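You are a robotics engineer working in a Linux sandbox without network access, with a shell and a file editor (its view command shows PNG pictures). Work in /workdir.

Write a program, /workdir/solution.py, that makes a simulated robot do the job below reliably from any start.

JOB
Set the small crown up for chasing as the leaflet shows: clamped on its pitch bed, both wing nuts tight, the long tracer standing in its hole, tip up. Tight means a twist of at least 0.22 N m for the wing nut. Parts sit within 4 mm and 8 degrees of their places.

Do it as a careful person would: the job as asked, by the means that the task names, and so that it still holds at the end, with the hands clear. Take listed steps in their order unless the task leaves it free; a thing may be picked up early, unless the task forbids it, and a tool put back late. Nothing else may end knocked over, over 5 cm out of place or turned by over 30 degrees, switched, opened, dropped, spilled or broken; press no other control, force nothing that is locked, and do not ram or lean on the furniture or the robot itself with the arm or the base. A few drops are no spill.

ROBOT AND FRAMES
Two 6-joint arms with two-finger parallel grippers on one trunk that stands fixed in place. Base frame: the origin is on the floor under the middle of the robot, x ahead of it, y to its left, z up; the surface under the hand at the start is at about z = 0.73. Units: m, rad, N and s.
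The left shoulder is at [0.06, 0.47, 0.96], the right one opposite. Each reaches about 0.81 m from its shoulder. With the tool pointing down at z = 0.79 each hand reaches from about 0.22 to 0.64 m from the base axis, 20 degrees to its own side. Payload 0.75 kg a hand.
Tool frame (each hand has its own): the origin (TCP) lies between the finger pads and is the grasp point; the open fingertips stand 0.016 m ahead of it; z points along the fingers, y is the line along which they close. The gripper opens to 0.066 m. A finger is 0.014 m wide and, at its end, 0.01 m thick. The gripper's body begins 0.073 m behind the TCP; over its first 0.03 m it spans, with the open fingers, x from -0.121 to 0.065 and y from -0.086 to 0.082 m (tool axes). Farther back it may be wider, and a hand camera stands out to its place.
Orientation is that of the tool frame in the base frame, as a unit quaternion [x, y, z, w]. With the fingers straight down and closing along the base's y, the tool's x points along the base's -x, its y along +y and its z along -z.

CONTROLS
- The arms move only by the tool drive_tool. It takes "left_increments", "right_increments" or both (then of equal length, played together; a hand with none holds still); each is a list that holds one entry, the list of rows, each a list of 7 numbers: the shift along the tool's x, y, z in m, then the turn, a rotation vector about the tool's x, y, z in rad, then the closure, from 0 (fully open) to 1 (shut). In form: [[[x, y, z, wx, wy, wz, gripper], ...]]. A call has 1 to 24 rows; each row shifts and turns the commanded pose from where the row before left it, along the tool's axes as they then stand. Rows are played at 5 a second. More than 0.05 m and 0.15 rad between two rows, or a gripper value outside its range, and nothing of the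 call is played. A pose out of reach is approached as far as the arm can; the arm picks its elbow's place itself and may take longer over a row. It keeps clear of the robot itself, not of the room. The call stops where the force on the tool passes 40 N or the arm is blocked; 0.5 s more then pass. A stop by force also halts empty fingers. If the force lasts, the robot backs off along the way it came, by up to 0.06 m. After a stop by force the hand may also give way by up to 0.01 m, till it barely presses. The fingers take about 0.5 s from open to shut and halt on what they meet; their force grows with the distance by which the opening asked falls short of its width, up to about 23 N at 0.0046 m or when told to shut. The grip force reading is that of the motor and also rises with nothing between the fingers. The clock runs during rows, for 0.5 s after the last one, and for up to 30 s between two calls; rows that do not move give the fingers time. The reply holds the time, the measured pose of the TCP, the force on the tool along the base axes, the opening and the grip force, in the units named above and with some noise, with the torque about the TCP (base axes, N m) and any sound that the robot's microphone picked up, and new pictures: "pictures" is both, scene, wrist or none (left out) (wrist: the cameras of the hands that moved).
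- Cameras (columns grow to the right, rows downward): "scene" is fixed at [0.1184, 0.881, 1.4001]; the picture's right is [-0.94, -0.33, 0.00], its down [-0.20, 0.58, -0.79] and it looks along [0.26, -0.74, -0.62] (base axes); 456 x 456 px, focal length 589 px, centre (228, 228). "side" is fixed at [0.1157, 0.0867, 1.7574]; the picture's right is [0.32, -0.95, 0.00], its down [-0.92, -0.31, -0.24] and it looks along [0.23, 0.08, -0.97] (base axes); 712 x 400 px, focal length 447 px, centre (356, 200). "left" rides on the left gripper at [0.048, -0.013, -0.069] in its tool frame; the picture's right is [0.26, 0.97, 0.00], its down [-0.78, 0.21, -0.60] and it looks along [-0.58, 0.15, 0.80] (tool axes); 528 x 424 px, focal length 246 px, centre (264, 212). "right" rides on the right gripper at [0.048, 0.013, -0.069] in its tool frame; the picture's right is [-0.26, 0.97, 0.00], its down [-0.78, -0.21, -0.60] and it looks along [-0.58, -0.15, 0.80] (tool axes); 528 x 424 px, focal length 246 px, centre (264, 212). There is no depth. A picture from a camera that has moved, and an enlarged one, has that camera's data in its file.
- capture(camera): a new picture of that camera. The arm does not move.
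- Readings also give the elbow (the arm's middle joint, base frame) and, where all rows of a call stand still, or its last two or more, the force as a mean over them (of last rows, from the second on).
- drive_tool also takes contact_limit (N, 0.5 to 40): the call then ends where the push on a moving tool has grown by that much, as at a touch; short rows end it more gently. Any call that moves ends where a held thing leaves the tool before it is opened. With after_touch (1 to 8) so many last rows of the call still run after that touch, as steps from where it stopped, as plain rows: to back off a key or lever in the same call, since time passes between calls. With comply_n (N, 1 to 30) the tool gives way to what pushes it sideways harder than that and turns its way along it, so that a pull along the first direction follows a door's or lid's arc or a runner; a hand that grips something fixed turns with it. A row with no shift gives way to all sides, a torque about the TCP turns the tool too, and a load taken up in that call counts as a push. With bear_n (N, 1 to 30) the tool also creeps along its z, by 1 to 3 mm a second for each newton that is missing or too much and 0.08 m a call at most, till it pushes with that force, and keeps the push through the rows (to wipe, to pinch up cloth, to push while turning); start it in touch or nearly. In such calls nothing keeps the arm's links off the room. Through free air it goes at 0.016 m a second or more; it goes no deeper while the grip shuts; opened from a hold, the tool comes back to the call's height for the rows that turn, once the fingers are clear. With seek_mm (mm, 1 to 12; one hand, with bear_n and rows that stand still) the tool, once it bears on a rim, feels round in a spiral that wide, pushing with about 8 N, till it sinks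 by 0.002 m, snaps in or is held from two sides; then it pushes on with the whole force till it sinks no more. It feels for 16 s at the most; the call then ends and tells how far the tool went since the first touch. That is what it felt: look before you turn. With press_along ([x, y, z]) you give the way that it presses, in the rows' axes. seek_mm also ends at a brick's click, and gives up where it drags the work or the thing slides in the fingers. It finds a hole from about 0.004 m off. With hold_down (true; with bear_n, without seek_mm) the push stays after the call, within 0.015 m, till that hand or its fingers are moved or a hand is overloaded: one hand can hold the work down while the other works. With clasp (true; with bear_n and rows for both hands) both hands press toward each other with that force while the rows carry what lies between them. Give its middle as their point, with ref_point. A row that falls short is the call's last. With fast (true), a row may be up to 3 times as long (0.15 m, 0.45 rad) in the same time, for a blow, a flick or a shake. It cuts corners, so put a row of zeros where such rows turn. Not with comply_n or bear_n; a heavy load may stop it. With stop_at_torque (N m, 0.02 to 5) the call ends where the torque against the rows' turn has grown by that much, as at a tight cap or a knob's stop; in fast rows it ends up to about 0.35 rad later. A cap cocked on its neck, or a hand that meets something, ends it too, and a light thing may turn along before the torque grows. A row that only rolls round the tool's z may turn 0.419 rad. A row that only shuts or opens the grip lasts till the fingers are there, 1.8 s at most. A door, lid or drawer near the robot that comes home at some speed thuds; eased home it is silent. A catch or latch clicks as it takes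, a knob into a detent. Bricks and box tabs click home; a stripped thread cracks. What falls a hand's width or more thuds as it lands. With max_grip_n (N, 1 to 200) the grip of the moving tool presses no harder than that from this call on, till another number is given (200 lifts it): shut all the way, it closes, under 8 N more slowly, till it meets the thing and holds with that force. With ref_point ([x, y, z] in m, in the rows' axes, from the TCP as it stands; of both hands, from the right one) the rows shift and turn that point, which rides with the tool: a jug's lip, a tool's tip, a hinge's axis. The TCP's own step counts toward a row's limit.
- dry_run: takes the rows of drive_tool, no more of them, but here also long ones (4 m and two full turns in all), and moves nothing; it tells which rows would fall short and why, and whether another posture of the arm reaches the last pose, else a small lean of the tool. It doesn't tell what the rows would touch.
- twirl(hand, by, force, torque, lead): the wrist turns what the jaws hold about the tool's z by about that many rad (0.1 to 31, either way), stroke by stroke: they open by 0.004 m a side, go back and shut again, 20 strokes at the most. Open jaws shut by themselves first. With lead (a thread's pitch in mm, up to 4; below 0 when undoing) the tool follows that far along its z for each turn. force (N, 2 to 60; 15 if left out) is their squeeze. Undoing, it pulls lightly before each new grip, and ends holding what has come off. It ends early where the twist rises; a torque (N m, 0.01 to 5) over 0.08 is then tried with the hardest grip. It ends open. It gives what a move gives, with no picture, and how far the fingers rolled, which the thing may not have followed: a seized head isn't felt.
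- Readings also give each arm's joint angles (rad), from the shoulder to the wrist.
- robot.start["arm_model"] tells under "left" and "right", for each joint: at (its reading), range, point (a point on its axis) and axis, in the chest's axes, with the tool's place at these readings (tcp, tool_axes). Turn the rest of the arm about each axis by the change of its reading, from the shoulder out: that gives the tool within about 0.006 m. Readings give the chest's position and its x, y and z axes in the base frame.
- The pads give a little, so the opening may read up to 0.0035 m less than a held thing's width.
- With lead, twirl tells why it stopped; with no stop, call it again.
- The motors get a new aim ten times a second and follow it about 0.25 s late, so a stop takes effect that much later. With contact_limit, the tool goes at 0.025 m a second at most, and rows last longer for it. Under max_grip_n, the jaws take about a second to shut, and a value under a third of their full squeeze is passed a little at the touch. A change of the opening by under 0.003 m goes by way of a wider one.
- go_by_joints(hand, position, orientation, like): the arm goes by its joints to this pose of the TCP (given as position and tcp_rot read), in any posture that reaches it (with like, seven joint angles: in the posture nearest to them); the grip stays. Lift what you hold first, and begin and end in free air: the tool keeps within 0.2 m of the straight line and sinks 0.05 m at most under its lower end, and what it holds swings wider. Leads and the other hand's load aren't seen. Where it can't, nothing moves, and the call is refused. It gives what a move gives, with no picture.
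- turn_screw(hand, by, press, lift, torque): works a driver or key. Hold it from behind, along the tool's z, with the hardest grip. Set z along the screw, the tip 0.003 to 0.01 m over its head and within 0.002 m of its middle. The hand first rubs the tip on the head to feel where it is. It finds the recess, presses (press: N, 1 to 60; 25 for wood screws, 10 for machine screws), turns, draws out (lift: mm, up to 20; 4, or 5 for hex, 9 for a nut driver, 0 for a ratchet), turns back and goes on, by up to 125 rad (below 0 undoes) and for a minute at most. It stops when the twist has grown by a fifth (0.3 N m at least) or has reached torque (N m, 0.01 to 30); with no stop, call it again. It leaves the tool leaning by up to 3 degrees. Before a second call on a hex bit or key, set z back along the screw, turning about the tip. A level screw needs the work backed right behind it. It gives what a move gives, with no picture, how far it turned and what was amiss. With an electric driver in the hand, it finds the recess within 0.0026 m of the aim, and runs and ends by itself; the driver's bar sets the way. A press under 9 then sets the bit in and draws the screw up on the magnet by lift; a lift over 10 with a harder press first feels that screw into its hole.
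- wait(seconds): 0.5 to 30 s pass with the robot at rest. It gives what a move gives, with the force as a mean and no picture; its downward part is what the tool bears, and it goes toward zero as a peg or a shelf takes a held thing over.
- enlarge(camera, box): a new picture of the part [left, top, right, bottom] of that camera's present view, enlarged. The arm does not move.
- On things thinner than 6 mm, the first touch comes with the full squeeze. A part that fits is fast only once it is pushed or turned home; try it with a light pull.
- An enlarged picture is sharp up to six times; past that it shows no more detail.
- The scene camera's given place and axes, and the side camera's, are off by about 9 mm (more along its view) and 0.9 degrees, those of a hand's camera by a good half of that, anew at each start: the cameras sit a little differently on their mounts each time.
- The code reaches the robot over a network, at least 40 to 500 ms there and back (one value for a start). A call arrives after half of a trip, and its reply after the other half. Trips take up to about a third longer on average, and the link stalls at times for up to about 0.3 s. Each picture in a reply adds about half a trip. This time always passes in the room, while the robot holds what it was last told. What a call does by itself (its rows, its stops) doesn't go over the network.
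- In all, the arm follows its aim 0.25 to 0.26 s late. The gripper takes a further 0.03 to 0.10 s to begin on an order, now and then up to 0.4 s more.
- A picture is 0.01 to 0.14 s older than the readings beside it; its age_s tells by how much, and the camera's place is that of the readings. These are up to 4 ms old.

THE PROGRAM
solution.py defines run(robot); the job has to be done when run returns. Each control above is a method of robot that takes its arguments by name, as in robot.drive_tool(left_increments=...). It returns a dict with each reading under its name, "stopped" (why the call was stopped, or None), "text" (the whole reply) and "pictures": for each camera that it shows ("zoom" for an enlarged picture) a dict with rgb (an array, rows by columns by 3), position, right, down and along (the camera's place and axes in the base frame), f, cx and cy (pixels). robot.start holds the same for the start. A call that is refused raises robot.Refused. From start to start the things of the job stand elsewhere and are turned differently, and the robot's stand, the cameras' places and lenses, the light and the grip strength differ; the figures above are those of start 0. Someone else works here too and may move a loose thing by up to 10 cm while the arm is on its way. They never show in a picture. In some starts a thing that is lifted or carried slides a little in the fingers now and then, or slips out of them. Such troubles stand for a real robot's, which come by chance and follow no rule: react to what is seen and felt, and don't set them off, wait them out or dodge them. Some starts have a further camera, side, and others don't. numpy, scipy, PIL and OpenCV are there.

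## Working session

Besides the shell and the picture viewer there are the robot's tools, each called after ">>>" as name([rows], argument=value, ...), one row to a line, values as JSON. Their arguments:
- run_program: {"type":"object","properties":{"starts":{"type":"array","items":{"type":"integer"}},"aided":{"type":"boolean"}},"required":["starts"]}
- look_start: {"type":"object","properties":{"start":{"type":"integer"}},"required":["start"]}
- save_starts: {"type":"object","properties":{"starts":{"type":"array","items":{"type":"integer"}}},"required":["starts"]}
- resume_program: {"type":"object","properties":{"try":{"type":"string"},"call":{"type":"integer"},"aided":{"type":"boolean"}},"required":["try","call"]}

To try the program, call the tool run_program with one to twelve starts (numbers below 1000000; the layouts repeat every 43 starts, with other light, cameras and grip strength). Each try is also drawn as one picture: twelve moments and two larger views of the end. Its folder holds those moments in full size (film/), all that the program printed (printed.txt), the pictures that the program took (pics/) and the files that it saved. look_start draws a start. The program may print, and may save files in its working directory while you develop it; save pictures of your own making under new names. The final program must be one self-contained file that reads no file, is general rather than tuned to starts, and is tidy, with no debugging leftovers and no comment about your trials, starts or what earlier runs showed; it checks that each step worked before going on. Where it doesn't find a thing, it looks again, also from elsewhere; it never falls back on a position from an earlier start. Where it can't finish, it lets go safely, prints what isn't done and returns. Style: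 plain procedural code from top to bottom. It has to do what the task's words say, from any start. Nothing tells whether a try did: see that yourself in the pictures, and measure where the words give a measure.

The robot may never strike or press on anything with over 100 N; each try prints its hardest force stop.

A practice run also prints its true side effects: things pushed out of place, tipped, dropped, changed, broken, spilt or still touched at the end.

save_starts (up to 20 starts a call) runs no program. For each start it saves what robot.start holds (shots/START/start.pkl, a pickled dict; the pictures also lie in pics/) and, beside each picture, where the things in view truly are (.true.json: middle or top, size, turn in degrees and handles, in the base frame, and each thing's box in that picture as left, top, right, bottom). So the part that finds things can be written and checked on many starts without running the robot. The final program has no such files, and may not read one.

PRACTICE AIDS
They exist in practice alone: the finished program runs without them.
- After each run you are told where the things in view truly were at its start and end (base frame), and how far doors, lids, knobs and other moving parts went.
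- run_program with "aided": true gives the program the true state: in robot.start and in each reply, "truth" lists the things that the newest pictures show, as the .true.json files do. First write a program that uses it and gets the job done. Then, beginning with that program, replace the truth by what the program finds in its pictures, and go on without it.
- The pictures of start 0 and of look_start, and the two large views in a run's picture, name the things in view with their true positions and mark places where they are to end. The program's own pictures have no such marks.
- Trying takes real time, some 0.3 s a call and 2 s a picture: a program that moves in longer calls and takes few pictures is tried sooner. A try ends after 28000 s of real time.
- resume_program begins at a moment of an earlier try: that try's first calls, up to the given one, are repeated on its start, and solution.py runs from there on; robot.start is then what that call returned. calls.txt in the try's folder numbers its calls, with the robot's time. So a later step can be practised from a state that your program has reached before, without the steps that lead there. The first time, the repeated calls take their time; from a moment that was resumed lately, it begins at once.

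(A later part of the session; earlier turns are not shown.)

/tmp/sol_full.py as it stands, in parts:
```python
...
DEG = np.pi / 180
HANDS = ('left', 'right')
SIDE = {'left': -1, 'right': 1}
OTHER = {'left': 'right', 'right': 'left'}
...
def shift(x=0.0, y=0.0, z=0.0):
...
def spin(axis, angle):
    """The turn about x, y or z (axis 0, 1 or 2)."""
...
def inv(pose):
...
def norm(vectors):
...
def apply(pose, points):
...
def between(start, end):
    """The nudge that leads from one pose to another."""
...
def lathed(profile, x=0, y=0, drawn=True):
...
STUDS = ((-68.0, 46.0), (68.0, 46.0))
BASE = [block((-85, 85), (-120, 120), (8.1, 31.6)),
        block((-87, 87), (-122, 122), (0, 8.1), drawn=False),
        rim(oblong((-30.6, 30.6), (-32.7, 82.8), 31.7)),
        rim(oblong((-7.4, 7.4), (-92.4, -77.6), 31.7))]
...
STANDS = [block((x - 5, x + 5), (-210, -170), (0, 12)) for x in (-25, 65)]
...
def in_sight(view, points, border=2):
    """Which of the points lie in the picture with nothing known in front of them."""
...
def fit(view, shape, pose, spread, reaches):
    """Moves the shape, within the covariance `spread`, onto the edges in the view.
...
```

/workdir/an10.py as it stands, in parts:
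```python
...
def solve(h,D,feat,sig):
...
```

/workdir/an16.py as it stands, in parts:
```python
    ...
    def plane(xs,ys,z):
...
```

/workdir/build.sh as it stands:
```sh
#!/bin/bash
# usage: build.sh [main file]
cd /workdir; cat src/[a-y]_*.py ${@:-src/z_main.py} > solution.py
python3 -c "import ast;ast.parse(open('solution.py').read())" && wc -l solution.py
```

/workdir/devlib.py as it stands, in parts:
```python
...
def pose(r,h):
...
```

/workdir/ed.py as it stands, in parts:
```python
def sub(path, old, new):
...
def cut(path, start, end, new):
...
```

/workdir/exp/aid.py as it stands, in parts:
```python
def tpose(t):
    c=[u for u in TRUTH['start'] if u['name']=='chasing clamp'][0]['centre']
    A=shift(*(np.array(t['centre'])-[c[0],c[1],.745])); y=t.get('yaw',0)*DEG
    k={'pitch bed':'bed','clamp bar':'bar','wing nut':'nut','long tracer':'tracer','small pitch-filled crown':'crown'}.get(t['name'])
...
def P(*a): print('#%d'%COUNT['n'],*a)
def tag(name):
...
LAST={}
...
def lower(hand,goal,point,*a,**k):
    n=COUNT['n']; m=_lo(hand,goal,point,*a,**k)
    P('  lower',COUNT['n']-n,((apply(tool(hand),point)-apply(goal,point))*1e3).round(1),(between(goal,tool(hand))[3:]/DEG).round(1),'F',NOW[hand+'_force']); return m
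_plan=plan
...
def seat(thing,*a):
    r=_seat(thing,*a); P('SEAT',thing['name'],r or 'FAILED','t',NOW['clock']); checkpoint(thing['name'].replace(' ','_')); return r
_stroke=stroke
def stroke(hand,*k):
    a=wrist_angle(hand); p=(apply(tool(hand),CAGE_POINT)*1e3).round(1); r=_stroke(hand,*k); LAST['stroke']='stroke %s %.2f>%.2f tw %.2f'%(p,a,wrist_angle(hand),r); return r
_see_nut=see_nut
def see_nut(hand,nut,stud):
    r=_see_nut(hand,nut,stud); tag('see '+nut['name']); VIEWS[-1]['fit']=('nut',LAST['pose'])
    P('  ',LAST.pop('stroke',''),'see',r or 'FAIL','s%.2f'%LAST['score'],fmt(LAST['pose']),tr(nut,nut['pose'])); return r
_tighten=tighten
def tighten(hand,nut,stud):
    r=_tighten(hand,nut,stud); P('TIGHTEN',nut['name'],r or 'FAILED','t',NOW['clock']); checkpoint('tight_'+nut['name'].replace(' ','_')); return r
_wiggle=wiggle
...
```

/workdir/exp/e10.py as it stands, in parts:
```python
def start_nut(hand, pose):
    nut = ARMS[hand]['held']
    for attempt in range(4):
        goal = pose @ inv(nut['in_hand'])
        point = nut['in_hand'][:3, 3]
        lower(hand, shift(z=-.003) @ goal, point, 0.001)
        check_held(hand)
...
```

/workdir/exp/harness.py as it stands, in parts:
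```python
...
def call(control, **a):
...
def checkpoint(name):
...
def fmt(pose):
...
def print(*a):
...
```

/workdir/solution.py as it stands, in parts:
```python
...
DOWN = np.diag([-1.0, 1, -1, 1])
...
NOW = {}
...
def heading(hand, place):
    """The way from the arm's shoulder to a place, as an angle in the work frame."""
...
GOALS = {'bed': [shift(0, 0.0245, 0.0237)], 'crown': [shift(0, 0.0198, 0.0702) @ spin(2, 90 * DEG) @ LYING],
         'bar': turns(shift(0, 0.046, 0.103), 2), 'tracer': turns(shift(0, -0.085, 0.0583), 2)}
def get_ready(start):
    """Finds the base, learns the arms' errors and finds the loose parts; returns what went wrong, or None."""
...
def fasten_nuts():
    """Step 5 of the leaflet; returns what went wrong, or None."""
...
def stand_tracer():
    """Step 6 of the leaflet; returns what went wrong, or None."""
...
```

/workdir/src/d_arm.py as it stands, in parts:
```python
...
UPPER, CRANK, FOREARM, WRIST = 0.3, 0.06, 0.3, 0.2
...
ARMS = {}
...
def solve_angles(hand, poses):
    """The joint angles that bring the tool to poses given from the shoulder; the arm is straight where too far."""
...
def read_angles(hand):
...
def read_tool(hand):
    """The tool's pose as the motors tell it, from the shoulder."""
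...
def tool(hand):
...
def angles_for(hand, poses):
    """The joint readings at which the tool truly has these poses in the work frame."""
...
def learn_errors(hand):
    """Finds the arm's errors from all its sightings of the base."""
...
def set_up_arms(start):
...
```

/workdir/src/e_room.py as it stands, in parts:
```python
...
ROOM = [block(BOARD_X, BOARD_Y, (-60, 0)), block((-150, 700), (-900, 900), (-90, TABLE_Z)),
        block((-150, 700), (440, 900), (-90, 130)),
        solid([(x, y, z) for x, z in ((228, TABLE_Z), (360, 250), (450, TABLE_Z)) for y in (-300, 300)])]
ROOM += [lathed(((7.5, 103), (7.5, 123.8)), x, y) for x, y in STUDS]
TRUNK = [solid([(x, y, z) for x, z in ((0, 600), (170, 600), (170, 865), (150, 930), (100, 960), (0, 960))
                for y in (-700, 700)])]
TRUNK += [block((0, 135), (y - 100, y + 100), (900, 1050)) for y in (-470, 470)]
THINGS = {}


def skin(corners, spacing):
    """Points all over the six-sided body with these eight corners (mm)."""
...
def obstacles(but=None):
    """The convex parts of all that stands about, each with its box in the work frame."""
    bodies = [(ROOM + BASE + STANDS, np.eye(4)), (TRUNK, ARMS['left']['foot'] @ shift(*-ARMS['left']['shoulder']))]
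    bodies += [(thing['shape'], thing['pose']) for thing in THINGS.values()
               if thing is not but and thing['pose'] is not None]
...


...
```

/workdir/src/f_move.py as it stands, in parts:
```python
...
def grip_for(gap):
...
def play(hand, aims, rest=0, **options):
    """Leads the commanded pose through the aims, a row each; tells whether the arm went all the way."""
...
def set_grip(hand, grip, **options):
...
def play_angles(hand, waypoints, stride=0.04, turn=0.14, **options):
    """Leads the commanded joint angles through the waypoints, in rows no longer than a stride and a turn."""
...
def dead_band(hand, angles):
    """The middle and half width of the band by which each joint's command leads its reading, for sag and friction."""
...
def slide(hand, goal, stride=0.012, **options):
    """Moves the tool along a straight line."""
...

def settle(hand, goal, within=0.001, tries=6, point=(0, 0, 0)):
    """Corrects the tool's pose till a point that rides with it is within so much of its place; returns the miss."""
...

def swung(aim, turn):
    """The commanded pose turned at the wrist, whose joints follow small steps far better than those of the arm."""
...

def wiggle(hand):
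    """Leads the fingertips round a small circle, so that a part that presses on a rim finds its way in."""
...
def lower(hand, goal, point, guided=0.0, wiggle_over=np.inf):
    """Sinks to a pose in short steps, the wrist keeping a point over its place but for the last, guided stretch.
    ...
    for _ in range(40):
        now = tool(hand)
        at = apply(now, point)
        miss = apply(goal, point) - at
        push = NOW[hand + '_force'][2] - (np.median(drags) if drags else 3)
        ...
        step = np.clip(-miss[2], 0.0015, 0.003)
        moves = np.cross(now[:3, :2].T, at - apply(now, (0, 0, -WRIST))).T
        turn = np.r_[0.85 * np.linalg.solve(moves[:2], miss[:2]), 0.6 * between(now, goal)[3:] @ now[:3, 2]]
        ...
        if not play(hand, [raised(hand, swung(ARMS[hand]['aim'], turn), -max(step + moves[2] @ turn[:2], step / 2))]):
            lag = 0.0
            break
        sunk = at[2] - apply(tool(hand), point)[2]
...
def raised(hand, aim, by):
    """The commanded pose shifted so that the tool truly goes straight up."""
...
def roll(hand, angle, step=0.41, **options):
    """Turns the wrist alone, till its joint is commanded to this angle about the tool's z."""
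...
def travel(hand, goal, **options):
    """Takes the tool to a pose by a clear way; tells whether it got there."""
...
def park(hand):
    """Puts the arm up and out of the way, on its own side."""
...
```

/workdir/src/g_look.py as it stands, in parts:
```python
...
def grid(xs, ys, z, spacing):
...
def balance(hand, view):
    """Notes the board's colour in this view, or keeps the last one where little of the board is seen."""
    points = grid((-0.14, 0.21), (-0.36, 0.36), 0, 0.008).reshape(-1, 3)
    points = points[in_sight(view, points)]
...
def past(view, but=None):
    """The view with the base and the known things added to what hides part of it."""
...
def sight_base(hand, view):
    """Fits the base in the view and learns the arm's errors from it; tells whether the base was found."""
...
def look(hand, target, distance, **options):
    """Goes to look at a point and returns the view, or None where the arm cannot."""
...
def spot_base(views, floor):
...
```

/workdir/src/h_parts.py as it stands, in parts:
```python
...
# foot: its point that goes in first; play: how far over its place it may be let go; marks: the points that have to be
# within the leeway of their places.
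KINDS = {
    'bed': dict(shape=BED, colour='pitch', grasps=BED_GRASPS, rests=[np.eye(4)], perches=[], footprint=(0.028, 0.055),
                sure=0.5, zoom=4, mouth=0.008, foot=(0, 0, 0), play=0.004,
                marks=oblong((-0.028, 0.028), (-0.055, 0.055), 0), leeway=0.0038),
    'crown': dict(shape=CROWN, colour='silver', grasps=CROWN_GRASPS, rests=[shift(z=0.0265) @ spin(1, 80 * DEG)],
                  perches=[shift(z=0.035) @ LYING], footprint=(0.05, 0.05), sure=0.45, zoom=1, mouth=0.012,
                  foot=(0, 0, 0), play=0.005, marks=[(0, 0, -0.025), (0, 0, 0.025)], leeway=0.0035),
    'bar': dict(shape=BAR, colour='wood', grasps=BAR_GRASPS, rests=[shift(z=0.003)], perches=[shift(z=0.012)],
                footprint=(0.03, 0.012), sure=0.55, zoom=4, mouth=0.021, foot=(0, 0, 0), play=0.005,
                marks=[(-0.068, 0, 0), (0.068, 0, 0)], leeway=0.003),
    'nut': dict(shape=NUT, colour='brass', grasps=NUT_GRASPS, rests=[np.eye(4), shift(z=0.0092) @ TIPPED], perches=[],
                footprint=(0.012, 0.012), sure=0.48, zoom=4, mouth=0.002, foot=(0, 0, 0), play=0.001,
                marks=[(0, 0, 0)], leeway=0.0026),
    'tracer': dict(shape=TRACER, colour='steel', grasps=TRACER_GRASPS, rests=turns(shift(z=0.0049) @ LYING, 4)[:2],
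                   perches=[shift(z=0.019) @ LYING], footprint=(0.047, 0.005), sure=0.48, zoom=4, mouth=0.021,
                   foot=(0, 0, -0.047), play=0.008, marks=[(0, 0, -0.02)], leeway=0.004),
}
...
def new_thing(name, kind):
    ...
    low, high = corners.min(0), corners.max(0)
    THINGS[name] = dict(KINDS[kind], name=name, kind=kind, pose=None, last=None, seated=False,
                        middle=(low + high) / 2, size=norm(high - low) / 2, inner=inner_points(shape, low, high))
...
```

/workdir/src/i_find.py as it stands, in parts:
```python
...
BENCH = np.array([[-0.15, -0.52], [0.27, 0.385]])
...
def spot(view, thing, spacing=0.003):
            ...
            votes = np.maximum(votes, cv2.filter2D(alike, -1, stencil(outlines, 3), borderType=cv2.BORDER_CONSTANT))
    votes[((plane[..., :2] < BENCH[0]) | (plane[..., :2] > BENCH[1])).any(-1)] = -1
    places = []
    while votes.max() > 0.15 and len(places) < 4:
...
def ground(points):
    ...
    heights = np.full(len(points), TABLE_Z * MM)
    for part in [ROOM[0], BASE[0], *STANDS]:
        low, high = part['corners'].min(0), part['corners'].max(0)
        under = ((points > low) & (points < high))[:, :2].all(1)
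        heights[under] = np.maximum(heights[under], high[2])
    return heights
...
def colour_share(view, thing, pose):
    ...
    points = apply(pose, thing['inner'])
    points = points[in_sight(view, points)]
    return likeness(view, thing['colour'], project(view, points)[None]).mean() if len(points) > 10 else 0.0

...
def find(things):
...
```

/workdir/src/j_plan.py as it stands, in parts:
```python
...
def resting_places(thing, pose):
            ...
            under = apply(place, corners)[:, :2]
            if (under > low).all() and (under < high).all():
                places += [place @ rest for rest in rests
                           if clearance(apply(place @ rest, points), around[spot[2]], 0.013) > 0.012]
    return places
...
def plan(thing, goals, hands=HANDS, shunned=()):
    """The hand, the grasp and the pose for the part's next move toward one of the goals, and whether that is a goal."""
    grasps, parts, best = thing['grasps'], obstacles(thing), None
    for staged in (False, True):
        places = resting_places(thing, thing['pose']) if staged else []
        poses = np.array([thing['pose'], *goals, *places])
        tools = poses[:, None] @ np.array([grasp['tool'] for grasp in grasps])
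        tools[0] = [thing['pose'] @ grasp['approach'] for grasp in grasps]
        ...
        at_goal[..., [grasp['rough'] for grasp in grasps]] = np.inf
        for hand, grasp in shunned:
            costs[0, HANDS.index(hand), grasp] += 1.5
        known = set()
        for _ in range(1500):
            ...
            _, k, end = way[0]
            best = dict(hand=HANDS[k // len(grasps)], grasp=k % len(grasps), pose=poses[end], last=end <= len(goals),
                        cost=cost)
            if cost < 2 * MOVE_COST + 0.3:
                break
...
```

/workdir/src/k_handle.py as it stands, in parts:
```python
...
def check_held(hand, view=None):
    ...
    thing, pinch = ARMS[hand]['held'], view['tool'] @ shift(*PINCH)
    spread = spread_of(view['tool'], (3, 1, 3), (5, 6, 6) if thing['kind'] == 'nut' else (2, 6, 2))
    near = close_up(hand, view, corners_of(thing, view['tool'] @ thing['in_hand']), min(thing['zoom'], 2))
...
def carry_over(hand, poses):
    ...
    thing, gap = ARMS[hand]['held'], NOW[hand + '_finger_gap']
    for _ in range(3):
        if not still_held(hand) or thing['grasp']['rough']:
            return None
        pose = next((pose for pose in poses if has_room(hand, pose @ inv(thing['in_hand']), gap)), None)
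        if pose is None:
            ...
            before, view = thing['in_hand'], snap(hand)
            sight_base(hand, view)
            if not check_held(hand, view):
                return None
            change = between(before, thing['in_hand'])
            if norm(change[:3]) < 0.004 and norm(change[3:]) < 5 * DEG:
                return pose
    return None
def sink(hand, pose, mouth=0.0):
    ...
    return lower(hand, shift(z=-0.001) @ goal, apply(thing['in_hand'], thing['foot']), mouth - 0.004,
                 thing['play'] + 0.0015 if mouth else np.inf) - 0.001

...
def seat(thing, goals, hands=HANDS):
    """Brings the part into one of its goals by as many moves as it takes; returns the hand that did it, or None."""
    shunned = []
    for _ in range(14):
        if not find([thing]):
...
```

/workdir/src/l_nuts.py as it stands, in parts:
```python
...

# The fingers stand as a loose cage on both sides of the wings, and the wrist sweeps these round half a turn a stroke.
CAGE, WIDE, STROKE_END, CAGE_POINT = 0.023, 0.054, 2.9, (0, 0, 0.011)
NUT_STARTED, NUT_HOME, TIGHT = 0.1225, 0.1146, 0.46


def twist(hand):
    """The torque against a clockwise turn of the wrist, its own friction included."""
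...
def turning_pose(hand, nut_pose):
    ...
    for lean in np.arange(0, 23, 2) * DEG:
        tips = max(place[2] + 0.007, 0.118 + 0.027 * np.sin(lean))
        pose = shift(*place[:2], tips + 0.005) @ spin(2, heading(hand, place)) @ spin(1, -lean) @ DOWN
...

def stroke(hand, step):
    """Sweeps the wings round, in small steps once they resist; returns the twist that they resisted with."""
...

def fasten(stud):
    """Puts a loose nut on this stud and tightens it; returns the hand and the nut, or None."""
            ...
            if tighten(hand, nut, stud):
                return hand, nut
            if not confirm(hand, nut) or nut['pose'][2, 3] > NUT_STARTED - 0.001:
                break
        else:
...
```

View /workdir/pics/m.png

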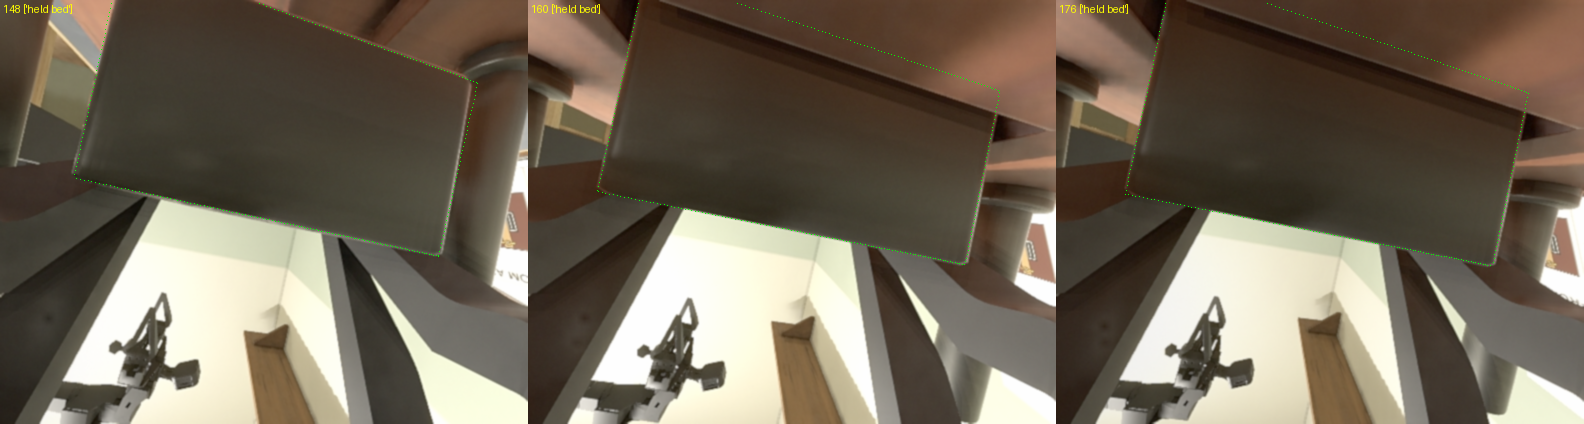

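```bash
cd /workdir; grep -h "wiggle sank" runs/03[5-8]*/dev.txt | awk '{print int($4+0.5)}' | sort -n | uniq -c | tr '\n' ';'; cat ed.py; cat > e_.py <<'E'
from ed import *
cut('src/f_move.py','def settle(','def swung(','''def relax(hand):
    """Puts the joints' commands in the middle of their friction, so that the arm does not creep from where it is."""
    angles = solve_angles(hand, read_tool(hand))
    play_angles(hand, [angles + dead_band(hand, angles)[0]])


''')
sub('src/f_move.py','''def wiggle(hand):''','''def swing_for(hand, goal, point):
    """The turn at the wrist that brings a point of the tool over its place, and how far that turn lifts the point."""
    now = tool(hand)
    moves = np.cross(now[:3, :2].T, apply(now, point) - apply(now, (0, 0, -WRIST))).T
    miss = apply(goal, point) - apply(now, point)
    turn = np.r_[0.85 * np.linalg.solve(moves[:2], miss[:2]), 0.6 * between(now, goal)[3:] @ now[:3, 2]]
    turn = np.clip(turn, -0.025, 0.025)
    return turn, moves[2] @ turn[:2]


def steer(hand, goal, point):
    """Corrects the commanded pose by part of a point's miss; the arm creeps after it in the following seconds."""
    turn, lift = swing_for(hand, goal, point)
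    miss = apply(goal, point) - apply(tool(hand), point)
    play(hand, [raised(hand, swung(ARMS[hand]['aim'], turn), np.clip(0.5 * miss[2], -0.003, 0.003) - lift)])


def wiggle(hand):''')
cut('src/f_move.py','''        moves = np.cross(now[:3, :2].T, at - apply''','''            lag = 0.0
            break''','''        turn, lift = swing_for(hand, goal, point) if -miss[2] > guided else (np.zeros(3), 0.0)
        if not play(hand, [raised(hand, swung(ARMS[hand]['aim'], turn), -max(step + lift, step / 2))]):
''')
sub('src/f_move.py','''        now = tool(hand)
        at = apply(now, point)
        miss = apply(goal''','''        at = apply(tool(hand), point)
        miss = apply(goal''')
E
python3 e_.py; sed -n '/^def relax/,/^def raised/p' src/f_move.py
cat > exp/e20.py <<'E'
def main(robot):
    set_up_arms(robot.start); THINGS.clear()
    for hand,clamp in (('left',(.417,-.048)),('right',(.467,.052)),('left',(.467,.052)),('right',(.467,-.048))):
        for h in HANDS: ARMS[h]['foot']=shift(*(ARMS[h]['shoulder']-[*clamp,.745+.06]))
        park(OTHER[hand]); ARMS[hand]['grip']=grip_for(WIDE)
        nut=shift(.068,.046,.1146); pose=turning_pose(hand,nut)
        if pose is None: print('none'); continue
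        travel(hand,pose@shift(z=-HOVER)); slide(hand,shift(z=.021)@pose,.008,rest=1); lower(hand,pose,CAGE_POINT); relax(hand)
        print(hand,clamp,'lean',np.arccos(-pose[2,2])/DEG,read_angles(hand))
        m=lambda:((apply(tool(hand),CAGE_POINT)-apply(pose,CAGE_POINT))*1e3).round(1)
        for k in range(8):
            o=[m()]
            set_grip(hand,grip_for(CAGE)); roll(hand,wrist_angle(hand)+.35); o.append(m()); roll(hand,STROKE_END,.17); o.append(m()); set_grip(hand,grip_for(WIDE)); o.append(m())
            roll(hand,wrist_angle(hand)-3.9); o.append(m()); call('wait',seconds=.6); o.append(m())
            print('   z',np.array(o)[:,2],'xy',o[0][:2],o[2][:2],o[-1][:2],read_angles(hand)[1:3]*1000)
            angle=SIDE[hand]*angles_for(hand,pose)[5]
            steer(hand,pose@spin(2,wrist_angle(hand)-angle),CAGE_POINT)
        rise(hand)
    print('RESULT')
E
./build.sh exp/harness.py exp/e20.py
```

```text
     25 0;      2 1;      2 2;      1 7;      1 8;      1 9;def sub(path, old, new):
    s=open(path).read(); assert s.count(old)==1, (path, old, s.count(old)); open(path,'w').write(s.replace(old,new))
def cut(path, start, end, new):
    s=open(path).read(); a=s.index(start); b=s.index(end,a+1) if end else len(s); open(path,'w').write(s[:a]+new+s[b:])
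def relax(hand):
    """Puts the joints' commands in the middle of their friction, so that the arm does not creep from where it is."""
    angles = solve_angles(hand, read_tool(hand))
    play_angles(hand, [angles + dead_band(hand, angles)[0]])


def swung(aim, turn):
    """The commanded pose turned at the wrist, whose joints follow small steps far better than those of the arm."""
    return aim @ shift(z=-WRIST) @ to_pose([0, 0, 0, *turn]) @ shift(z=WRIST)


def swing_for(hand, goal, point):
    """The turn at the wrist that brings a point of the tool over its place, and how far that turn lifts the point."""
    now = tool(hand)
    moves = np.cross(now[:3, :2].T, apply(now, point) - apply(now, (0, 0, -WRIST))).T
    miss = apply(goal, point) - apply(now, point)
    turn = np.r_[0.85 * np.linalg.solve(moves[:2], miss[:2]), 0.6 * between(now, goal)[3:] @ now[:3, 2]]
    turn = np.clip(turn, -0.025, 0.025)
    return turn, moves[2] @ turn[:2]


def steer(hand, goal, point):
    """Corrects the commanded pose by part of a point's miss; the arm creeps after it in the following seconds."""
    turn, lift = swing_for(hand, goal, point)
    miss = apply(goal, point) - apply(tool(hand), point)
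    play(hand, [raised(hand, swung(ARMS[hand]['aim'], turn), np.clip(0.5 * miss[2], -0.003, 0.003) - lift)])


def wiggle(hand):
    """Leads the fingertips round a small circle, so that a part that presses on a rim finds its way in."""
    aim, angles = ARMS[hand]['aim'], np.arange(0, 541, 60) * DEG
    play(hand, [swung(aim, (0.012 * np.cos(angle), 0.012 * np.sin(angle), 0)) for angle in angles] + [aim])


def lower(hand, goal, point, guided=0.0, wiggle_over=np.inf):
    """Sinks to a pose in short steps, the wrist keeping a point over its place but for the last, guided stretch.

    It ends there, or where the tool presses on something; returns how far above its place the point stays.
    """
    lag, drags, wiggles = 0.0, [], 2
    for _ in range(40):
        at = apply(tool(hand), point)
        miss = apply(goal, point) - at
        push = NOW[hand + '_force'][2] - (np.median(drags) if drags else 3)
        stalled = lag > 0.03 or (lag > 0.003 and push > 4.5) or (lag > 0 and push > 10)
        if miss[2] > -0.0008 or (stalled and not (wiggles and wiggle_over < -miss[2] < guided + 0.008)):
            break
        if stalled:
            wiggles -= 1
            wiggle(hand)
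            lag = max(lag - (at - apply(tool(hand), point))[2], 0)
            continue
        step = np.clip(-miss[2], 0.0015, 0.003)
        turn, lift = swing_for(hand, goal, point) if -miss[2] > guided else (np.zeros(3), 0.0)
        if not play(hand, [raised(hand, swung(ARMS[hand]['aim'], turn), -max(step + lift, step / 2))]):
            lag = 0.0
            break
        sunk = at[2] - apply(tool(hand), point)[2]
        lag = lag + step - sunk if sunk < 0.4 * step else 0.0
        if lag == 0:
            drags.append(NOW[hand + '_force'][2])
    height = (apply(tool(hand), point) - apply(goal, point))[2]
    if lag > 0.003:
        play(hand, [raised(hand, ARMS[hand]['aim'], lag - 0.001)])
    return height


def raised(hand, aim, by):
1846 solution.py
```

>>> run_program(starts=[49,80], aided=true)

```text
start 49: the program ran to its end; ended at 259 s after 132 calls; force stops 0; side effects: none; picture: runs/039_start49/film.png
truly, at the start (base frame, m): pitch bed middle [0.5, 0.349, 0.76], turned -144.0 degrees; small pitch-filled crown middle [0.377, 0.297, 0.78], turned 0.0 degrees; clamp bar middle [0.474, -0.274, 0.752], turned -83.0 degrees; long tracer middle [0.55, -0.233, 0.764], turned -90.0 degrees; wing nut middle [0.472, -0.188, 0.756], turned -98.0 degrees; wing nut middle [0.598, 0.005, 0.756], turned -15.0 degrees; chasing clamp middle [0.417, 0.052, 0.807], turned -90.0 degrees; grey work board middle [0.452, 0.052, 0.747], turned -90.0 degrees
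truly, at the end (base frame, m): pitch bed middle [0.5, 0.349, 0.76], turned -144.0 degrees; small pitch-filled crown middle [0.377, 0.297, 0.78], turned 0.0 degrees; clamp bar middle [0.474, -0.274, 0.752], turned -83.0 degrees; long tracer middle [0.55, -0.233, 0.764], turned -90.0 degrees; wing nut middle [0.472, -0.188, 0.756], turned -98.0 degrees; wing nut middle [0.598, 0.005, 0.756], turned -15.0 degrees; blue name plate middle [0.417, 0.555, 0.766], turned -90.0 degrees; red name plate middle [0.465, 0.555, 0.766], turned -90.0 degrees; yellow name plate middle [0.513, 0.555, 0.766], turned -90.0 degrees; plate block middle [0.465, 0.555, 0.74], turned -90.0 degrees
RESULT

start 80: the program ran to its end; ended at 239 s after 134 calls; force stops 0; side effects: none; picture: runs/039_start80/film.png
truly, at the start (base frame, m): pitch bed middle [0.602, 0.362, 0.76], turned 34.0 degrees; small pitch-filled crown middle [0.427, 0.297, 0.78], turned 0.0 degrees; clamp bar middle [0.439, -0.216, 0.757], turned -174.0 degrees; long tracer middle [0.6, -0.233, 0.764], turned -90.0 degrees; wing nut middle [0.519, -0.218, 0.756], turned -121.0 degrees; wing nut middle [0.576, -0.285, 0.756], turned 162.0 degrees; chasing clamp middle [0.467, 0.052, 0.807], turned -90.0 degrees; grey work board middle [0.502, 0.052, 0.747], turned -90.0 degrees
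truly, at the end (base frame, m): pitch bed middle [0.602, 0.362, 0.76], turned 34.0 degrees; small pitch-filled crown middle [0.427, 0.297, 0.78], turned 0.0 degrees; clamp bar middle [0.439, -0.216, 0.757], turned -174.0 degrees; long tracer middle [0.6, -0.233, 0.764], turned -90.0 degrees; wing nut middle [0.519, -0.218, 0.756], turned -121.0 degrees; wing nut middle [0.576, -0.285, 0.756], turned 162.0 degrees; blue name plate middle [0.467, 0.555, 0.766], turned -90.0 degrees; red name plate middle [0.515, 0.555, 0.766], turned -90.0 degrees; plate block middle [0.515, 0.555, 0.74], turned -90.0 degrees; yellow name plate middle [0.563, 0.555, 0.766], turned -90.0 degrees
RESULT
```

```bash
cd /workdir; cat runs/039_start49/dev.txt runs/039_start80/dev.txt
```

```text
left (0.417, -0.048) lean 19.999999999999993 [0.84 0.88 0.61 0.01 1.33 0.87]
   z [-4.3 -3.   0.9  0.6  1.9  1.9] xy [-0.8  0.4] [ 0.6 -0.3] [-0.6  1. ] [878. 579.]
   z [-2.3 -2.8 -5.  -6.7 -0.5 -0.7] xy [ 0.5 -0.8] [ 0.8 -0. ] [ 0.6 -1. ] [878. 592.]
   z [-2.6 -0.9  3.1  2.3 -1.1 -1.4] xy [-0.1 -0.9] [ 0.2 -0.6] [ 0.2 -0.3] [880. 592.]
   z [-2.3 -0.5 -1.7  3.   0.5 -1.9] xy [-0.3 -0.1] [-1.9  1. ] [-0.5  0.2] [878. 593.]
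   z [-1.9 -1.8 -1.9 -1.4  2.7  2.7] xy [-0.5  0.3] [0.1 0.4] [-0.2  0.6] [878. 578.]
   z [ 2.7  1.1 -5.6 -5.3 -3.4 -4.4] xy [-0.2  0.6] [-0.1  0.1] [-0.2 -0.2] [878. 606.]
   z [-4.9  6.  -2.  -1.4  1.3  3.4] xy [-1.4  0.9] [0.5 0.9] [-0.6  0.8] [880. 572.]
   z [ 3.7 -0.6 -3.9 -6.8  0.5  0.9] xy [ 1.1 -1.2] [0.1 1.1] [ 0.8 -1.4] [878. 588.]
none
left (0.467, 0.052) lean 11.999999999999986 [0.66 0.83 0.69 0.01 1.43 0.68]
   z [-3.3 -6.1 -0.8 -1.2 -3.1 -3. ] xy [-0.9  0.7] [0.6 0.8] [-0.5  1.7] [826. 688.]
   z [-3.  -1.3 -0.2 -1.6  0.8  0.7] xy [-1.   2.2] [0.2 0.3] [ 1.1 -0.2] [824. 679.]
   z [ 0.7  0.5 -1.5 -1.1 -2.9 -2.8] xy [ 0.8 -0.3] [-0.5  0.4] [-1.7  0.3] [824. 691.]
   z [-0.4 -0.2  1.6  1.6  2.8  2.8] xy [-0.9  1.3] [1.6 0.1] [ 2.  -0.6] [824. 674.]
   z [ 0.7 -0.5 -0.1 -0.2  1.3  1.3] xy [ 0.3 -0.1] [-0.2  0. ] [-0.4  0.3] [824. 677.]
   z [ 1.3  2.6  2.8  2.7 -3.5 -3.4] xy [-0.4  0.3] [0.2 0.3] [-1.4  1.3] [824. 693.]
   z [-2.7 -2.1  2.   2.1 -0.6  1.6] xy [-1.1  1.1] [ 1.6 -0.4] [-0.2 -0.6] [824. 677.]
   z [ 1.6  1.4  0.   0.1 -0.3 -0.1] xy [ 0.9 -0.2] [0.4 0. ] [0.1 0. ] [824. 682.]
none
RESULT
left (0.417, -0.048) lean 19.999999999999993 [0.84 0.87 0.62 0.   1.32 0.87]
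   z [-6.3 -6.7 -4.3 -7.2 -5.9 -5.7] xy [ 0.6 -0.2] [ 1.  -0.7] [-0.5  1.3] [873. 618.]
   z [-3.   3.1  2.8  1.5 -2.2 -2.3] xy [ 0.7 -0.6] [ 0.5 -1.3] [ 0.1 -0.8] [876. 602.]
   z [-2.2  2.7 -1.5 -0.3  0.5  0.4] xy [ 0.1 -0.8] [-0.1 -0.3] [ 1.1 -0.6] [878. 590.]
   z [-4.2  0.8  1.3 -0.7 -3.  -2.9] xy [ 0.7 -0.1] [ 0.3 -0.4] [-0.7  0.3] [878. 597.]
   z [ 0.2 -1.5  3.1  2.3  3.2  3.3] xy [-0.8  0.2] [ 1.2 -1.1] [-0.  -0.4] [878. 579.]
   z [ 3.3 -5.4 -4.9 -4.6  1.3  1.2] xy [ 0.2 -0.6] [-0.   0.5] [0.1 0.1] [878. 586.]
   z [ 1.2 -2.1 -7.  -6.9 -3.8 -3.8] xy [ 0.4 -0.4] [0.1 0.3] [ 0.3 -0.1] [878. 600.]
   z [-4.  -1.3  2.5  2.9 -1.1 -1. ] xy [-0.7  1.1] [-0.6  0.3] [-0.4  0.5] [878. 592.]
none
left (0.467, 0.052) lean 11.999999999999986 [ 0.67  0.85  0.64 -0.    1.47  0.68]
   z [-1.9 -1.9  0.4  1.7 -0.6 -0.5] xy [-1.2  0.2] [ 0.1 -1. ] [-0.8 -0.5] [848. 635.]
   z [-0.7 -0.3  1.2  4.6  1.1  1.1] xy [-0.  -0.2] [-0.   1.1] [0.2 0.3] [846. 632.]
   z [ 1.1  1.  -0.8 -0.1  1.2  0.8] xy [0.2 0.3] [-0.2  0.4] [ 0.4 -0.5] [848. 632.]
   z [ 0.8  2.9 -2.  -4.5  0.8  1.9] xy [ 0.4 -0.5] [-1.   1.3] [-0.7  0.9] [846. 630.]
   z [ 1.7  0.7  0.2 -2.6 -0.4 -0.4] xy [ 0.7 -1.3] [ 0.7 -0.3] [1.1 0. ] [846. 639.]
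   z [-0.8 -2.6 -1.8 -2.6  0.2 -0. ] xy [-0.9 -0.3] [ 0.2 -0.2] [-0.1 -0.7] [846. 637.]
   z [-0.2 -0.7 -3.5 -1.9  2.1  2.3] xy [-1.4  0.4] [-0.3  1. ] [-0.6  1.2] [845. 630.]
   z [ 2.3 -2.3 -2.4 -1.5 -1.7 -1.5] xy [ 1.1 -1.5] [ 0.1 -0.3] [-0.3 -0.2] [846. 642.]
none
RESULT
```

```bash
cd /workdir; cat > e_.py <<'E'
from ed import *
# steer is not needed
cut('src/f_move.py','def steer(','def wiggle(','')
# board colour only where the board is really in sight
sub('src/g_look.py',"    points = points[in_sight(view, points)]\n    board =","    points = points[in_sight(past(view), points)]\n    board =")
sub('src/g_look.py',"points = grid((-0.14, 0.21), (-0.36, 0.36), 0, 0.008).reshape(-1, 3)","points = apply(PLACES['bench'], grid((-0.14, 0.21), (-0.36, 0.36), 0, 0.008).reshape(-1, 3))")
# bench frame
sub('src/e_room.py',"ROOM += [lathed(((7.5, 103), (7.5, 123.8)), x, y) for x, y in STUDS]\n","ROUND_STUDS = [lathed(((7.5, 103), (7.5, 123.8)), x, y) for x, y in STUDS]\n")
sub('src/e_room.py',"THINGS = {}\n","THINGS = {}\n# The bench's frame is the work frame as it was before anything moved the clamp.\nPLACES = {'bench': np.eye(4)}\n")
sub('src/e_room.py',"""    bodies = [(ROOM + BASE + STANDS, np.eye(4)), (TRUNK, ARMS['left']['foot'] @ shift(*-ARMS['left']['shoulder']))]
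""","""    bodies = [(BASE + ROUND_STUDS, np.eye(4)), (ROOM + STANDS, PLACES['bench']),
              (TRUNK, ARMS['left']['foot'] @ shift(*-ARMS['left']['shoulder']))]
""")
cut('src/i_find.py',"    for part in [ROOM[0], BASE[0], *STANDS]:","        heights[under]","""    on_bench = apply(inv(PLACES['bench']), points)
    for part, local in [(BASE[0], points)] + [(part, on_bench) for part in (ROOM[0], *STANDS)]:
        low, high = part['corners'].min(0), part['corners'].max(0)
        under = ((local > low) & (local < high))[:, :2].all(1)
""")
sub('src/i_find.py',"    votes[((plane[..., :2] < BENCH[0]) | (plane[..., :2] > BENCH[1])).any(-1)] = -1\n","    on_bench = apply(inv(PLACES['bench']), plane)[..., :2]\n    votes[((on_bench < BENCH[0]) | (on_bench > BENCH[1])).any(-1)] = -1\n")
sub('src/j_plan.py',"""            if (under > low).all() and (under < high).all():
""","""            if (under > low).all() and (under < high).all():
                place = place if spot[2] else PLACES['bench'] @ place
""")
open('src/i_find.py','a').write('''

def check_clamp(hand):
    """Looks whether the clamp has been moved, and lets the work frame go with it; tells whether it had been."""
    park(OTHER[hand])
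    view = look(hand, (0, 0.015, 0.04), 0.33, above=0.05)
    if view is None:
        return False
    starts = [start for start in (np.eye(4), spot_base([view], np.eye(4))) if start is not None]
    spread = spread_of(np.eye(4), (10, 10, 0.01), (0.01, 0.01, 4))
    fits = [fit(past(view, BASE), BASE, start, spread, (16, 12, 6, 4, 3)) for start in starts]
    base, (share, _), _ = max(fits, key=lambda found: found[1])
    if share < 0.5 or norm(between(np.eye(4), base) * (1, 1, 1, 0, 0, 0.1)) < 0.002:
        return False
    back = inv(base)
    PLACES['bench'] = back @ PLACES['bench']
    for name, arm in ARMS.items():
        arm['foot'] = back @ arm['foot']
        arm['sightings'] = [(shot, back @ seen, weight) for shot, seen, weight in arm['sightings']]
        learn_errors(name)
    for thing in THINGS.values():
        for key in ('pose', 'taken'):
            if thing[key] is not None and not thing['seated']:
                thing[key] = back @ thing[key]
    return True
''')
sub('src/h_parts.py',"pose=None, last=None, seated=False,","pose=None, last=None, taken=None, seated=False,")
# in-hand freedom per kind
sub('src/h_parts.py',"""# within the leeway of their places.
""","""# within the leeway of their places; wobble: by how many degrees it may turn in the fingers, about the tool's axes.
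""")
sub('src/h_parts.py',"""sure=0.5, zoom=4, mouth=0.008, foot=(0, 0, 0), play=0.004,
""","""sure=0.5, zoom=4, mouth=0.008, foot=(0, 0, 0), play=0.007, wobble=(0.01, 6, 0.01),
""")
sub('src/h_parts.py',"""                  foot=(0, 0, 0), play=0.005, marks=[(0, 0, -0.025), (0, 0, 0.025)], leeway=0.0035),""","""                  foot=(0, 0, 0), play=0.005, wobble=(2, 6, 2), marks=[(0, 0, -0.025), (0, 0, 0.025)], leeway=0.0035),""")
sub('src/h_parts.py',"""mouth=0.021, foot=(0, 0, 0), play=0.005,
""","""mouth=0.021, foot=(0, 0, 0), play=0.005, wobble=(2, 6, 2),
""")
sub('src/h_parts.py',"""mouth=0.002, foot=(0, 0, 0), play=0.001,
""","""mouth=0.002, foot=(0, 0, 0), play=0.002, wobble=(5, 6, 6),
""")
sub('src/h_parts.py',"""play=0.008, marks""","""play=0.008, wobble=(2, 6, 2), marks""")
sub('src/k_handle.py',"""(3, 1, 3), (5, 6, 6) if thing['kind'] == 'nut' else (2, 6, 2))""","""(3, 1, 3), thing['wobble'])""")
sub('src/k_handle.py',"""                 thing['play'] + 0.0015 if mouth else np.inf) - 0.001""","""                 np.clip(mouth - 0.0025, 0.0025, 0.0065) if mouth else np.inf) - 0.001""")
# carry_over: look after the clamp when it is not seen
sub('src/k_handle.py',"""    for _ in range(3):
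        if not still_held(hand) or thing['grasp']['rough']:
            return None
""","""    for attempt in range(4):
        if not still_held(hand) or thing['grasp']['rough']:
            return None
""")
sub('src/k_handle.py',"""            sight_base(hand, view)
            if not check_held(hand, view):
                return None
            change = between(before, thing['in_hand'])
            if norm(change[:3]) < 0.004 and norm(change[3:]) < 5 * DEG:
""","""            sighted = sight_base(hand, view)
            if not check_held(hand, view):
                return None
            change = between(before, thing['in_hand'])
            if attempt == 0 and not sighted:
                check_clamp(hand)
            elif norm(change[:3]) < 0.004 and norm(change[3:]) < 5 * DEG:
""")
cut('src/k_handle.py',"    shunned = []\n    for _ in range(14):",None,'''    shunned, missed = [], None
    for _ in range(14):
        if not find([thing]):
            return None
        if missed and norm(between(missed['from'], thing['pose'])[:3]) < 0.005:
            shunned.append((False, missed['hand'], missed['grasp']))
        move, missed = plan(thing, goals, hands, shunned), None
        if move is None:
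            look_round(middle_of(thing, thing['pose']))
            move = thing['pose'] is not None and plan(thing, goals, hands, shunned)
            if not move:
                return None
        hand = move['hand']
        if not take(hand, thing, thing['grasps'][move['grasp']]):
            missed = move
        elif not (check_held(hand) and move['last']):
            if still_held(hand):
                put_down(hand, None if move['last'] else move['pose'])
            missed = move
        elif insert(hand, sorted(goals, key=lambda goal: norm(between(goal, move['pose'])))):
            return hand
        else:
            if not check_clamp(hand) and still_held(hand):
                shunned.append((True, hand, move['grasp']))
            if still_held(hand):
                put_down(hand)
    return None
''')
sub('src/j_plan.py',"""        for hand, grasp in shunned:
            costs[0, HANDS.index(hand), grasp] += 1.5
""","""        for in_goal, hand, grasp in shunned:
            (at_goal if in_goal else costs[:1])[:, HANDS.index(hand), grasp] += 1.5
""")
sub('src/j_plan.py',"""        places = resting_places(thing, thing['pose']) if staged else []
""","""        places = resting_places(thing, thing['pose']) if staged else []
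        places = [place for place in places if norm(between(place, thing['pose']) * (9, 9, 9, 1, 1, 1)) > 0.15]
""")
sub('src/j_plan.py',"""            best = dict(hand=HANDS[k // len(grasps)], grasp=k % len(grasps), pose=poses[end], last=end <= len(goals),
                        cost=cost)
""","""            best = dict(hand=HANDS[k // len(grasps)], grasp=k % len(grasps), start=poses[0], pose=poses[end],
                        last=end <= len(goals), cost=cost)
""")
sub('src/k_handle.py',"missed['from']","missed['start']")
sub('src/j_plan.py','''    """The hand, the grasp and the pose for the part's next move toward one of the goals, and whether that is a goal."""''','''    """The hand, the grasp and the pose for the part's next move toward one of the goals, and whether that is a goal.

    Shunned are the hands and grasps that have failed, in the goal or else in taking the part up.
    """''')
# nuts
cut('src/l_nuts.py',"# The fingers stand","def twist",'''# The fingers stand as a loose cage on both sides of the wings, and the wrist sweeps these round half a turn a stroke.
CAGE, AJAR, WIDE, STROKE_END, CAGE_POINT = 0.023, 0.033, 0.056, 2.9, (0, 0, 0.011)
NUT_STARTED, NUT_HOME, TIGHT = 0.1225, 0.1146, 0.46


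''')
sub('src/l_nuts.py',"tips = max(place[2] + 0.007, 0.118 + 0.027 * np.sin(lean))","tips = max(place[2] + 0.008, 0.1225 + 0.006 * np.sin(lean))")
cut('src/l_nuts.py',"def stroke(","def fasten(",'''def stroke(hand, nut):
    """Sinks over the wings, sweeps them round and rises again; returns the twist that they resisted with."""
    pose = turning_pose(hand, nut['pose'])
    ARMS[hand]['grip'] = grip_for(AJAR)
    roll(hand, SIDE[hand] * angles_for(hand, pose)[5])
    slide(hand, shift(z=0.01) @ pose, 0.008, rest=1)
    lower(hand, pose, CAGE_POINT)
    ARMS[hand]['grip'] = grip_for(CAGE)
    relax(hand)
    roll(hand, wrist_angle(hand) + 0.35)
    free = twist(hand)
    roll(hand, STROKE_END, 0.17 if nut['pose'][2, 3] > NUT_HOME + 0.0012 else 0.09, stop_at_torque=0.18)
    while twist(hand) - free < TIGHT and wrist_angle(hand) < STROKE_END - 0.1:
        if not play(hand, [ARMS[hand]['aim'] @ spin(2, 0.08)], rest=1):
            break
    resisted = twist(hand) - free
    if resisted > 0.15:
        roll(hand, wrist_angle(hand) - 0.15)
    ARMS[hand]['grip'] = grip_for(AJAR)
    rise(hand, 0.024)
    ARMS[hand]['grip'] = grip_for(WIDE)
    roll(hand, max(wrist_angle(hand) - 3.9, -2.6))
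    return resisted


def tighten(hand, nut, stud):
    """Turns the nut down its stud till it is tight; tells whether it is."""
    park(OTHER[hand])
    ARMS[hand]['grip'] = grip_for(WIDE)
    if not travel(hand, turning_pose(hand, nut['pose']) @ shift(z=-HOVER)):
        return False
    resisted = 0.0
    for _ in range(25):
        if not see_nut(hand, nut, stud):
            break
        if resisted >= TIGHT:
            return abs(nut['pose'][2, 3] - NUT_HOME) < 0.0015
        resisted = stroke(hand, nut)
    return False


''')
sub('src/l_nuts.py',"""                return hand, nut
            if not confirm""","""                return hand, nut
            check_clamp(hand)
            if not confirm""")
E
python3 e_.py; sed -n '/^def fasten(/,$p' src/l_nuts.py
```

```text
def fasten(stud):
    """Puts a loose nut on this stud and tightens it; returns the hand and the nut, or None."""
    goals = turns(shift(*stud, NUT_STARTED), 24)
    hands = [hand for hand in HANDS if turning_pose(hand, shift(*stud, NUT_HOME)) is not None]
    loose = [thing for thing in THINGS.values() if thing['kind'] == 'nut' and not thing['seated']]
    if not hands:
        return None
    find(loose)
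    nut = min(loose, key=lambda nut: np.inf if nut['pose'] is None else norm(nut['pose'][:2, 3] - stud))
    for _ in range(4):
        hand = seat(nut, goals, hands)
        if hand is None:
            return None
        for _ in range(2):
            if tighten(hand, nut, stud):
                return hand, nut
            check_clamp(hand)
            if not confirm(hand, nut) or nut['pose'][2, 3] > NUT_STARTED - 0.001:
                break
        else:
            return None
        nut['seated'] = False
    return None
```

```bash
cd /workdir; cat > e_.py <<'E'
from ed import *
cut('src/l_nuts.py',"        for _ in range(2):\n            if tighten","        nut['seated'] = False","""        for _ in range(3):
            if tighten(hand, nut, stud):
                return hand, nut
            check_clamp(hand)
        if nut['pose'][2, 3] < NUT_STARTED - 0.002:
            return None
""")
sub('src/l_nuts.py',"NUT_HOME) < 0.0015","NUT_HOME) < 0.0025")
cut('exp/aid.py',"_stroke=stroke","_see_nut=",'''_stroke=stroke
def stroke(hand,nut):
    LAST['quiet']=1; LAST['z']=[]; r=_stroke(hand,nut); LAST['quiet']=0; LAST['stroke']='stroke %s tips %s tw %.2f'%(LAST.get('low'),np.array(LAST['z']).round().astype(int),r); return r
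_roll=roll
def roll(hand,*a,**k):
    r=_roll(hand,*a,**k); LAST.setdefault('z',[]).append(apply(tool(hand),(0,0,.016))[2]*1e3); return r
_cc=check_clamp
def check_clamp(hand):
    b=PLACES['bench'].copy(); r=_cc(hand); tag('clamp'); VIEWS[-1]['fit']=None; P(' check_clamp',r and 'MOVED '+fmt(b@inv(PLACES['bench'])),[(t['centre'],t['yaw']) for t in TRUTH.get('last',[]) if t['name']=='chasing clamp']); return r
''')
sub('exp/aid.py',"""    P('  lower',""","""    if LAST.get('quiet'): LAST['low']='%d %s'%(COUNT['n']-n,((apply(tool(hand),point)-apply(goal,point))*1e3).round(1)); return m
    P('  lower',""")
sub('exp/aid.py',"""    A=shift(*(np.array(t['centre'])-[c[0],c[1],.745])); y""","""    A=PLACES['bench']@shift(*(np.array(t['centre'])-[c[0],c[1],.745])); y""")
E
python3 e_.py; cat > exp/e21.py <<'E'
def shove(hand, start, way):
    park(OTHER[hand]); ARMS[hand]['grip']=1.0
    pose=shift(*start)@spin(2,heading(hand,start))@DOWN
    travel(hand,shift(z=.06)@pose); slide(hand,pose,.008,rest=1); slide(hand,shift(*way)@pose,.005,rest=1); slide(hand,pose,.008); rise(hand,.08)
    P('SHOVED',[(t['centre'],t['yaw']) for t in TRUTH.get('last',[]) if t['name']=='chasing clamp'])
def main(robot):
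    fault = get_ready(robot.start); checkpoint('ready')
    seat(THINGS['bed'],GOALS['bed'])
    shove('right',(-.108,-.07,.027),(.05,0,0))
    fault = None
    for name in ('crown','bar'):
        if seat(THINGS[name], GOALS[name]) is None: fault=name
    fault = fault or fasten_nuts() or stand_tracer()
    for hand in HANDS: park(hand)
    print('RESULT', fault, 'calls', COUNT['n'], 't', NOW['clock'])
E
./build.sh exp/harness.py exp/aid.py exp/e21.py; python3 -m pyflakes solution.py 2>/dev/null | head; python3 - <<'E'
from tab2 import truth
for s in range(43):
    c=[t for t in truth(s) if t['name']=='chasing clamp'][0]['centre']; print(s,c[:2],end='; ')
E
```

```text
1965 solution.py
0 [0.367, 0.202]; 1 [0.367, 0.102]; 2 [0.367, 0.002]; 3 [0.417, 0.052]; 4 [0.367, 0.002]; 5 [0.417, 0.002]; 6 [0.417, 0.052]; 7 [0.367, 0.002]; 8 [0.417, 0.002]; 9 [0.417, -0.048]; 10 [0.367, 0.002]; 11 [0.417, 0.052]; 12 [0.417, 0.052]; 13 [0.417, 0.002]; 14 [0.367, 0.202]; 15 [0.417, -0.048]; 16 [0.467, 0.102]; 17 [0.367, 0.002]; 18 [0.417, -0.048]; 19 [0.367, 0.002]; 20 [0.467, 0.102]; 21 [0.367, 0.002]; 22 [0.417, 0.052]; 23 [0.367, -0.098]; 24 [0.467, 0.102]; 25 [0.417, -0.048]; 26 [0.367, 0.002]; 27 [0.367, 0.002]; 28 [0.367, 0.002]; 29 [0.367, 0.052]; 30 [0.417, -0.048]; 31 [0.417, 0.102]; 32 [0.417, -0.048]; 33 [0.367, -0.048]; 34 [0.367, -0.098]; 35 [0.417, -0.098]; 36 [0.367, 0.002]; 37 [0.467, 0.052]; 38 [0.367, 0.002]; 39 [0.417, -0.098]; 40 [0.417, 0.002]; 41 [0.367, 0.002]; 42 [0.417, -0.048]; 
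```

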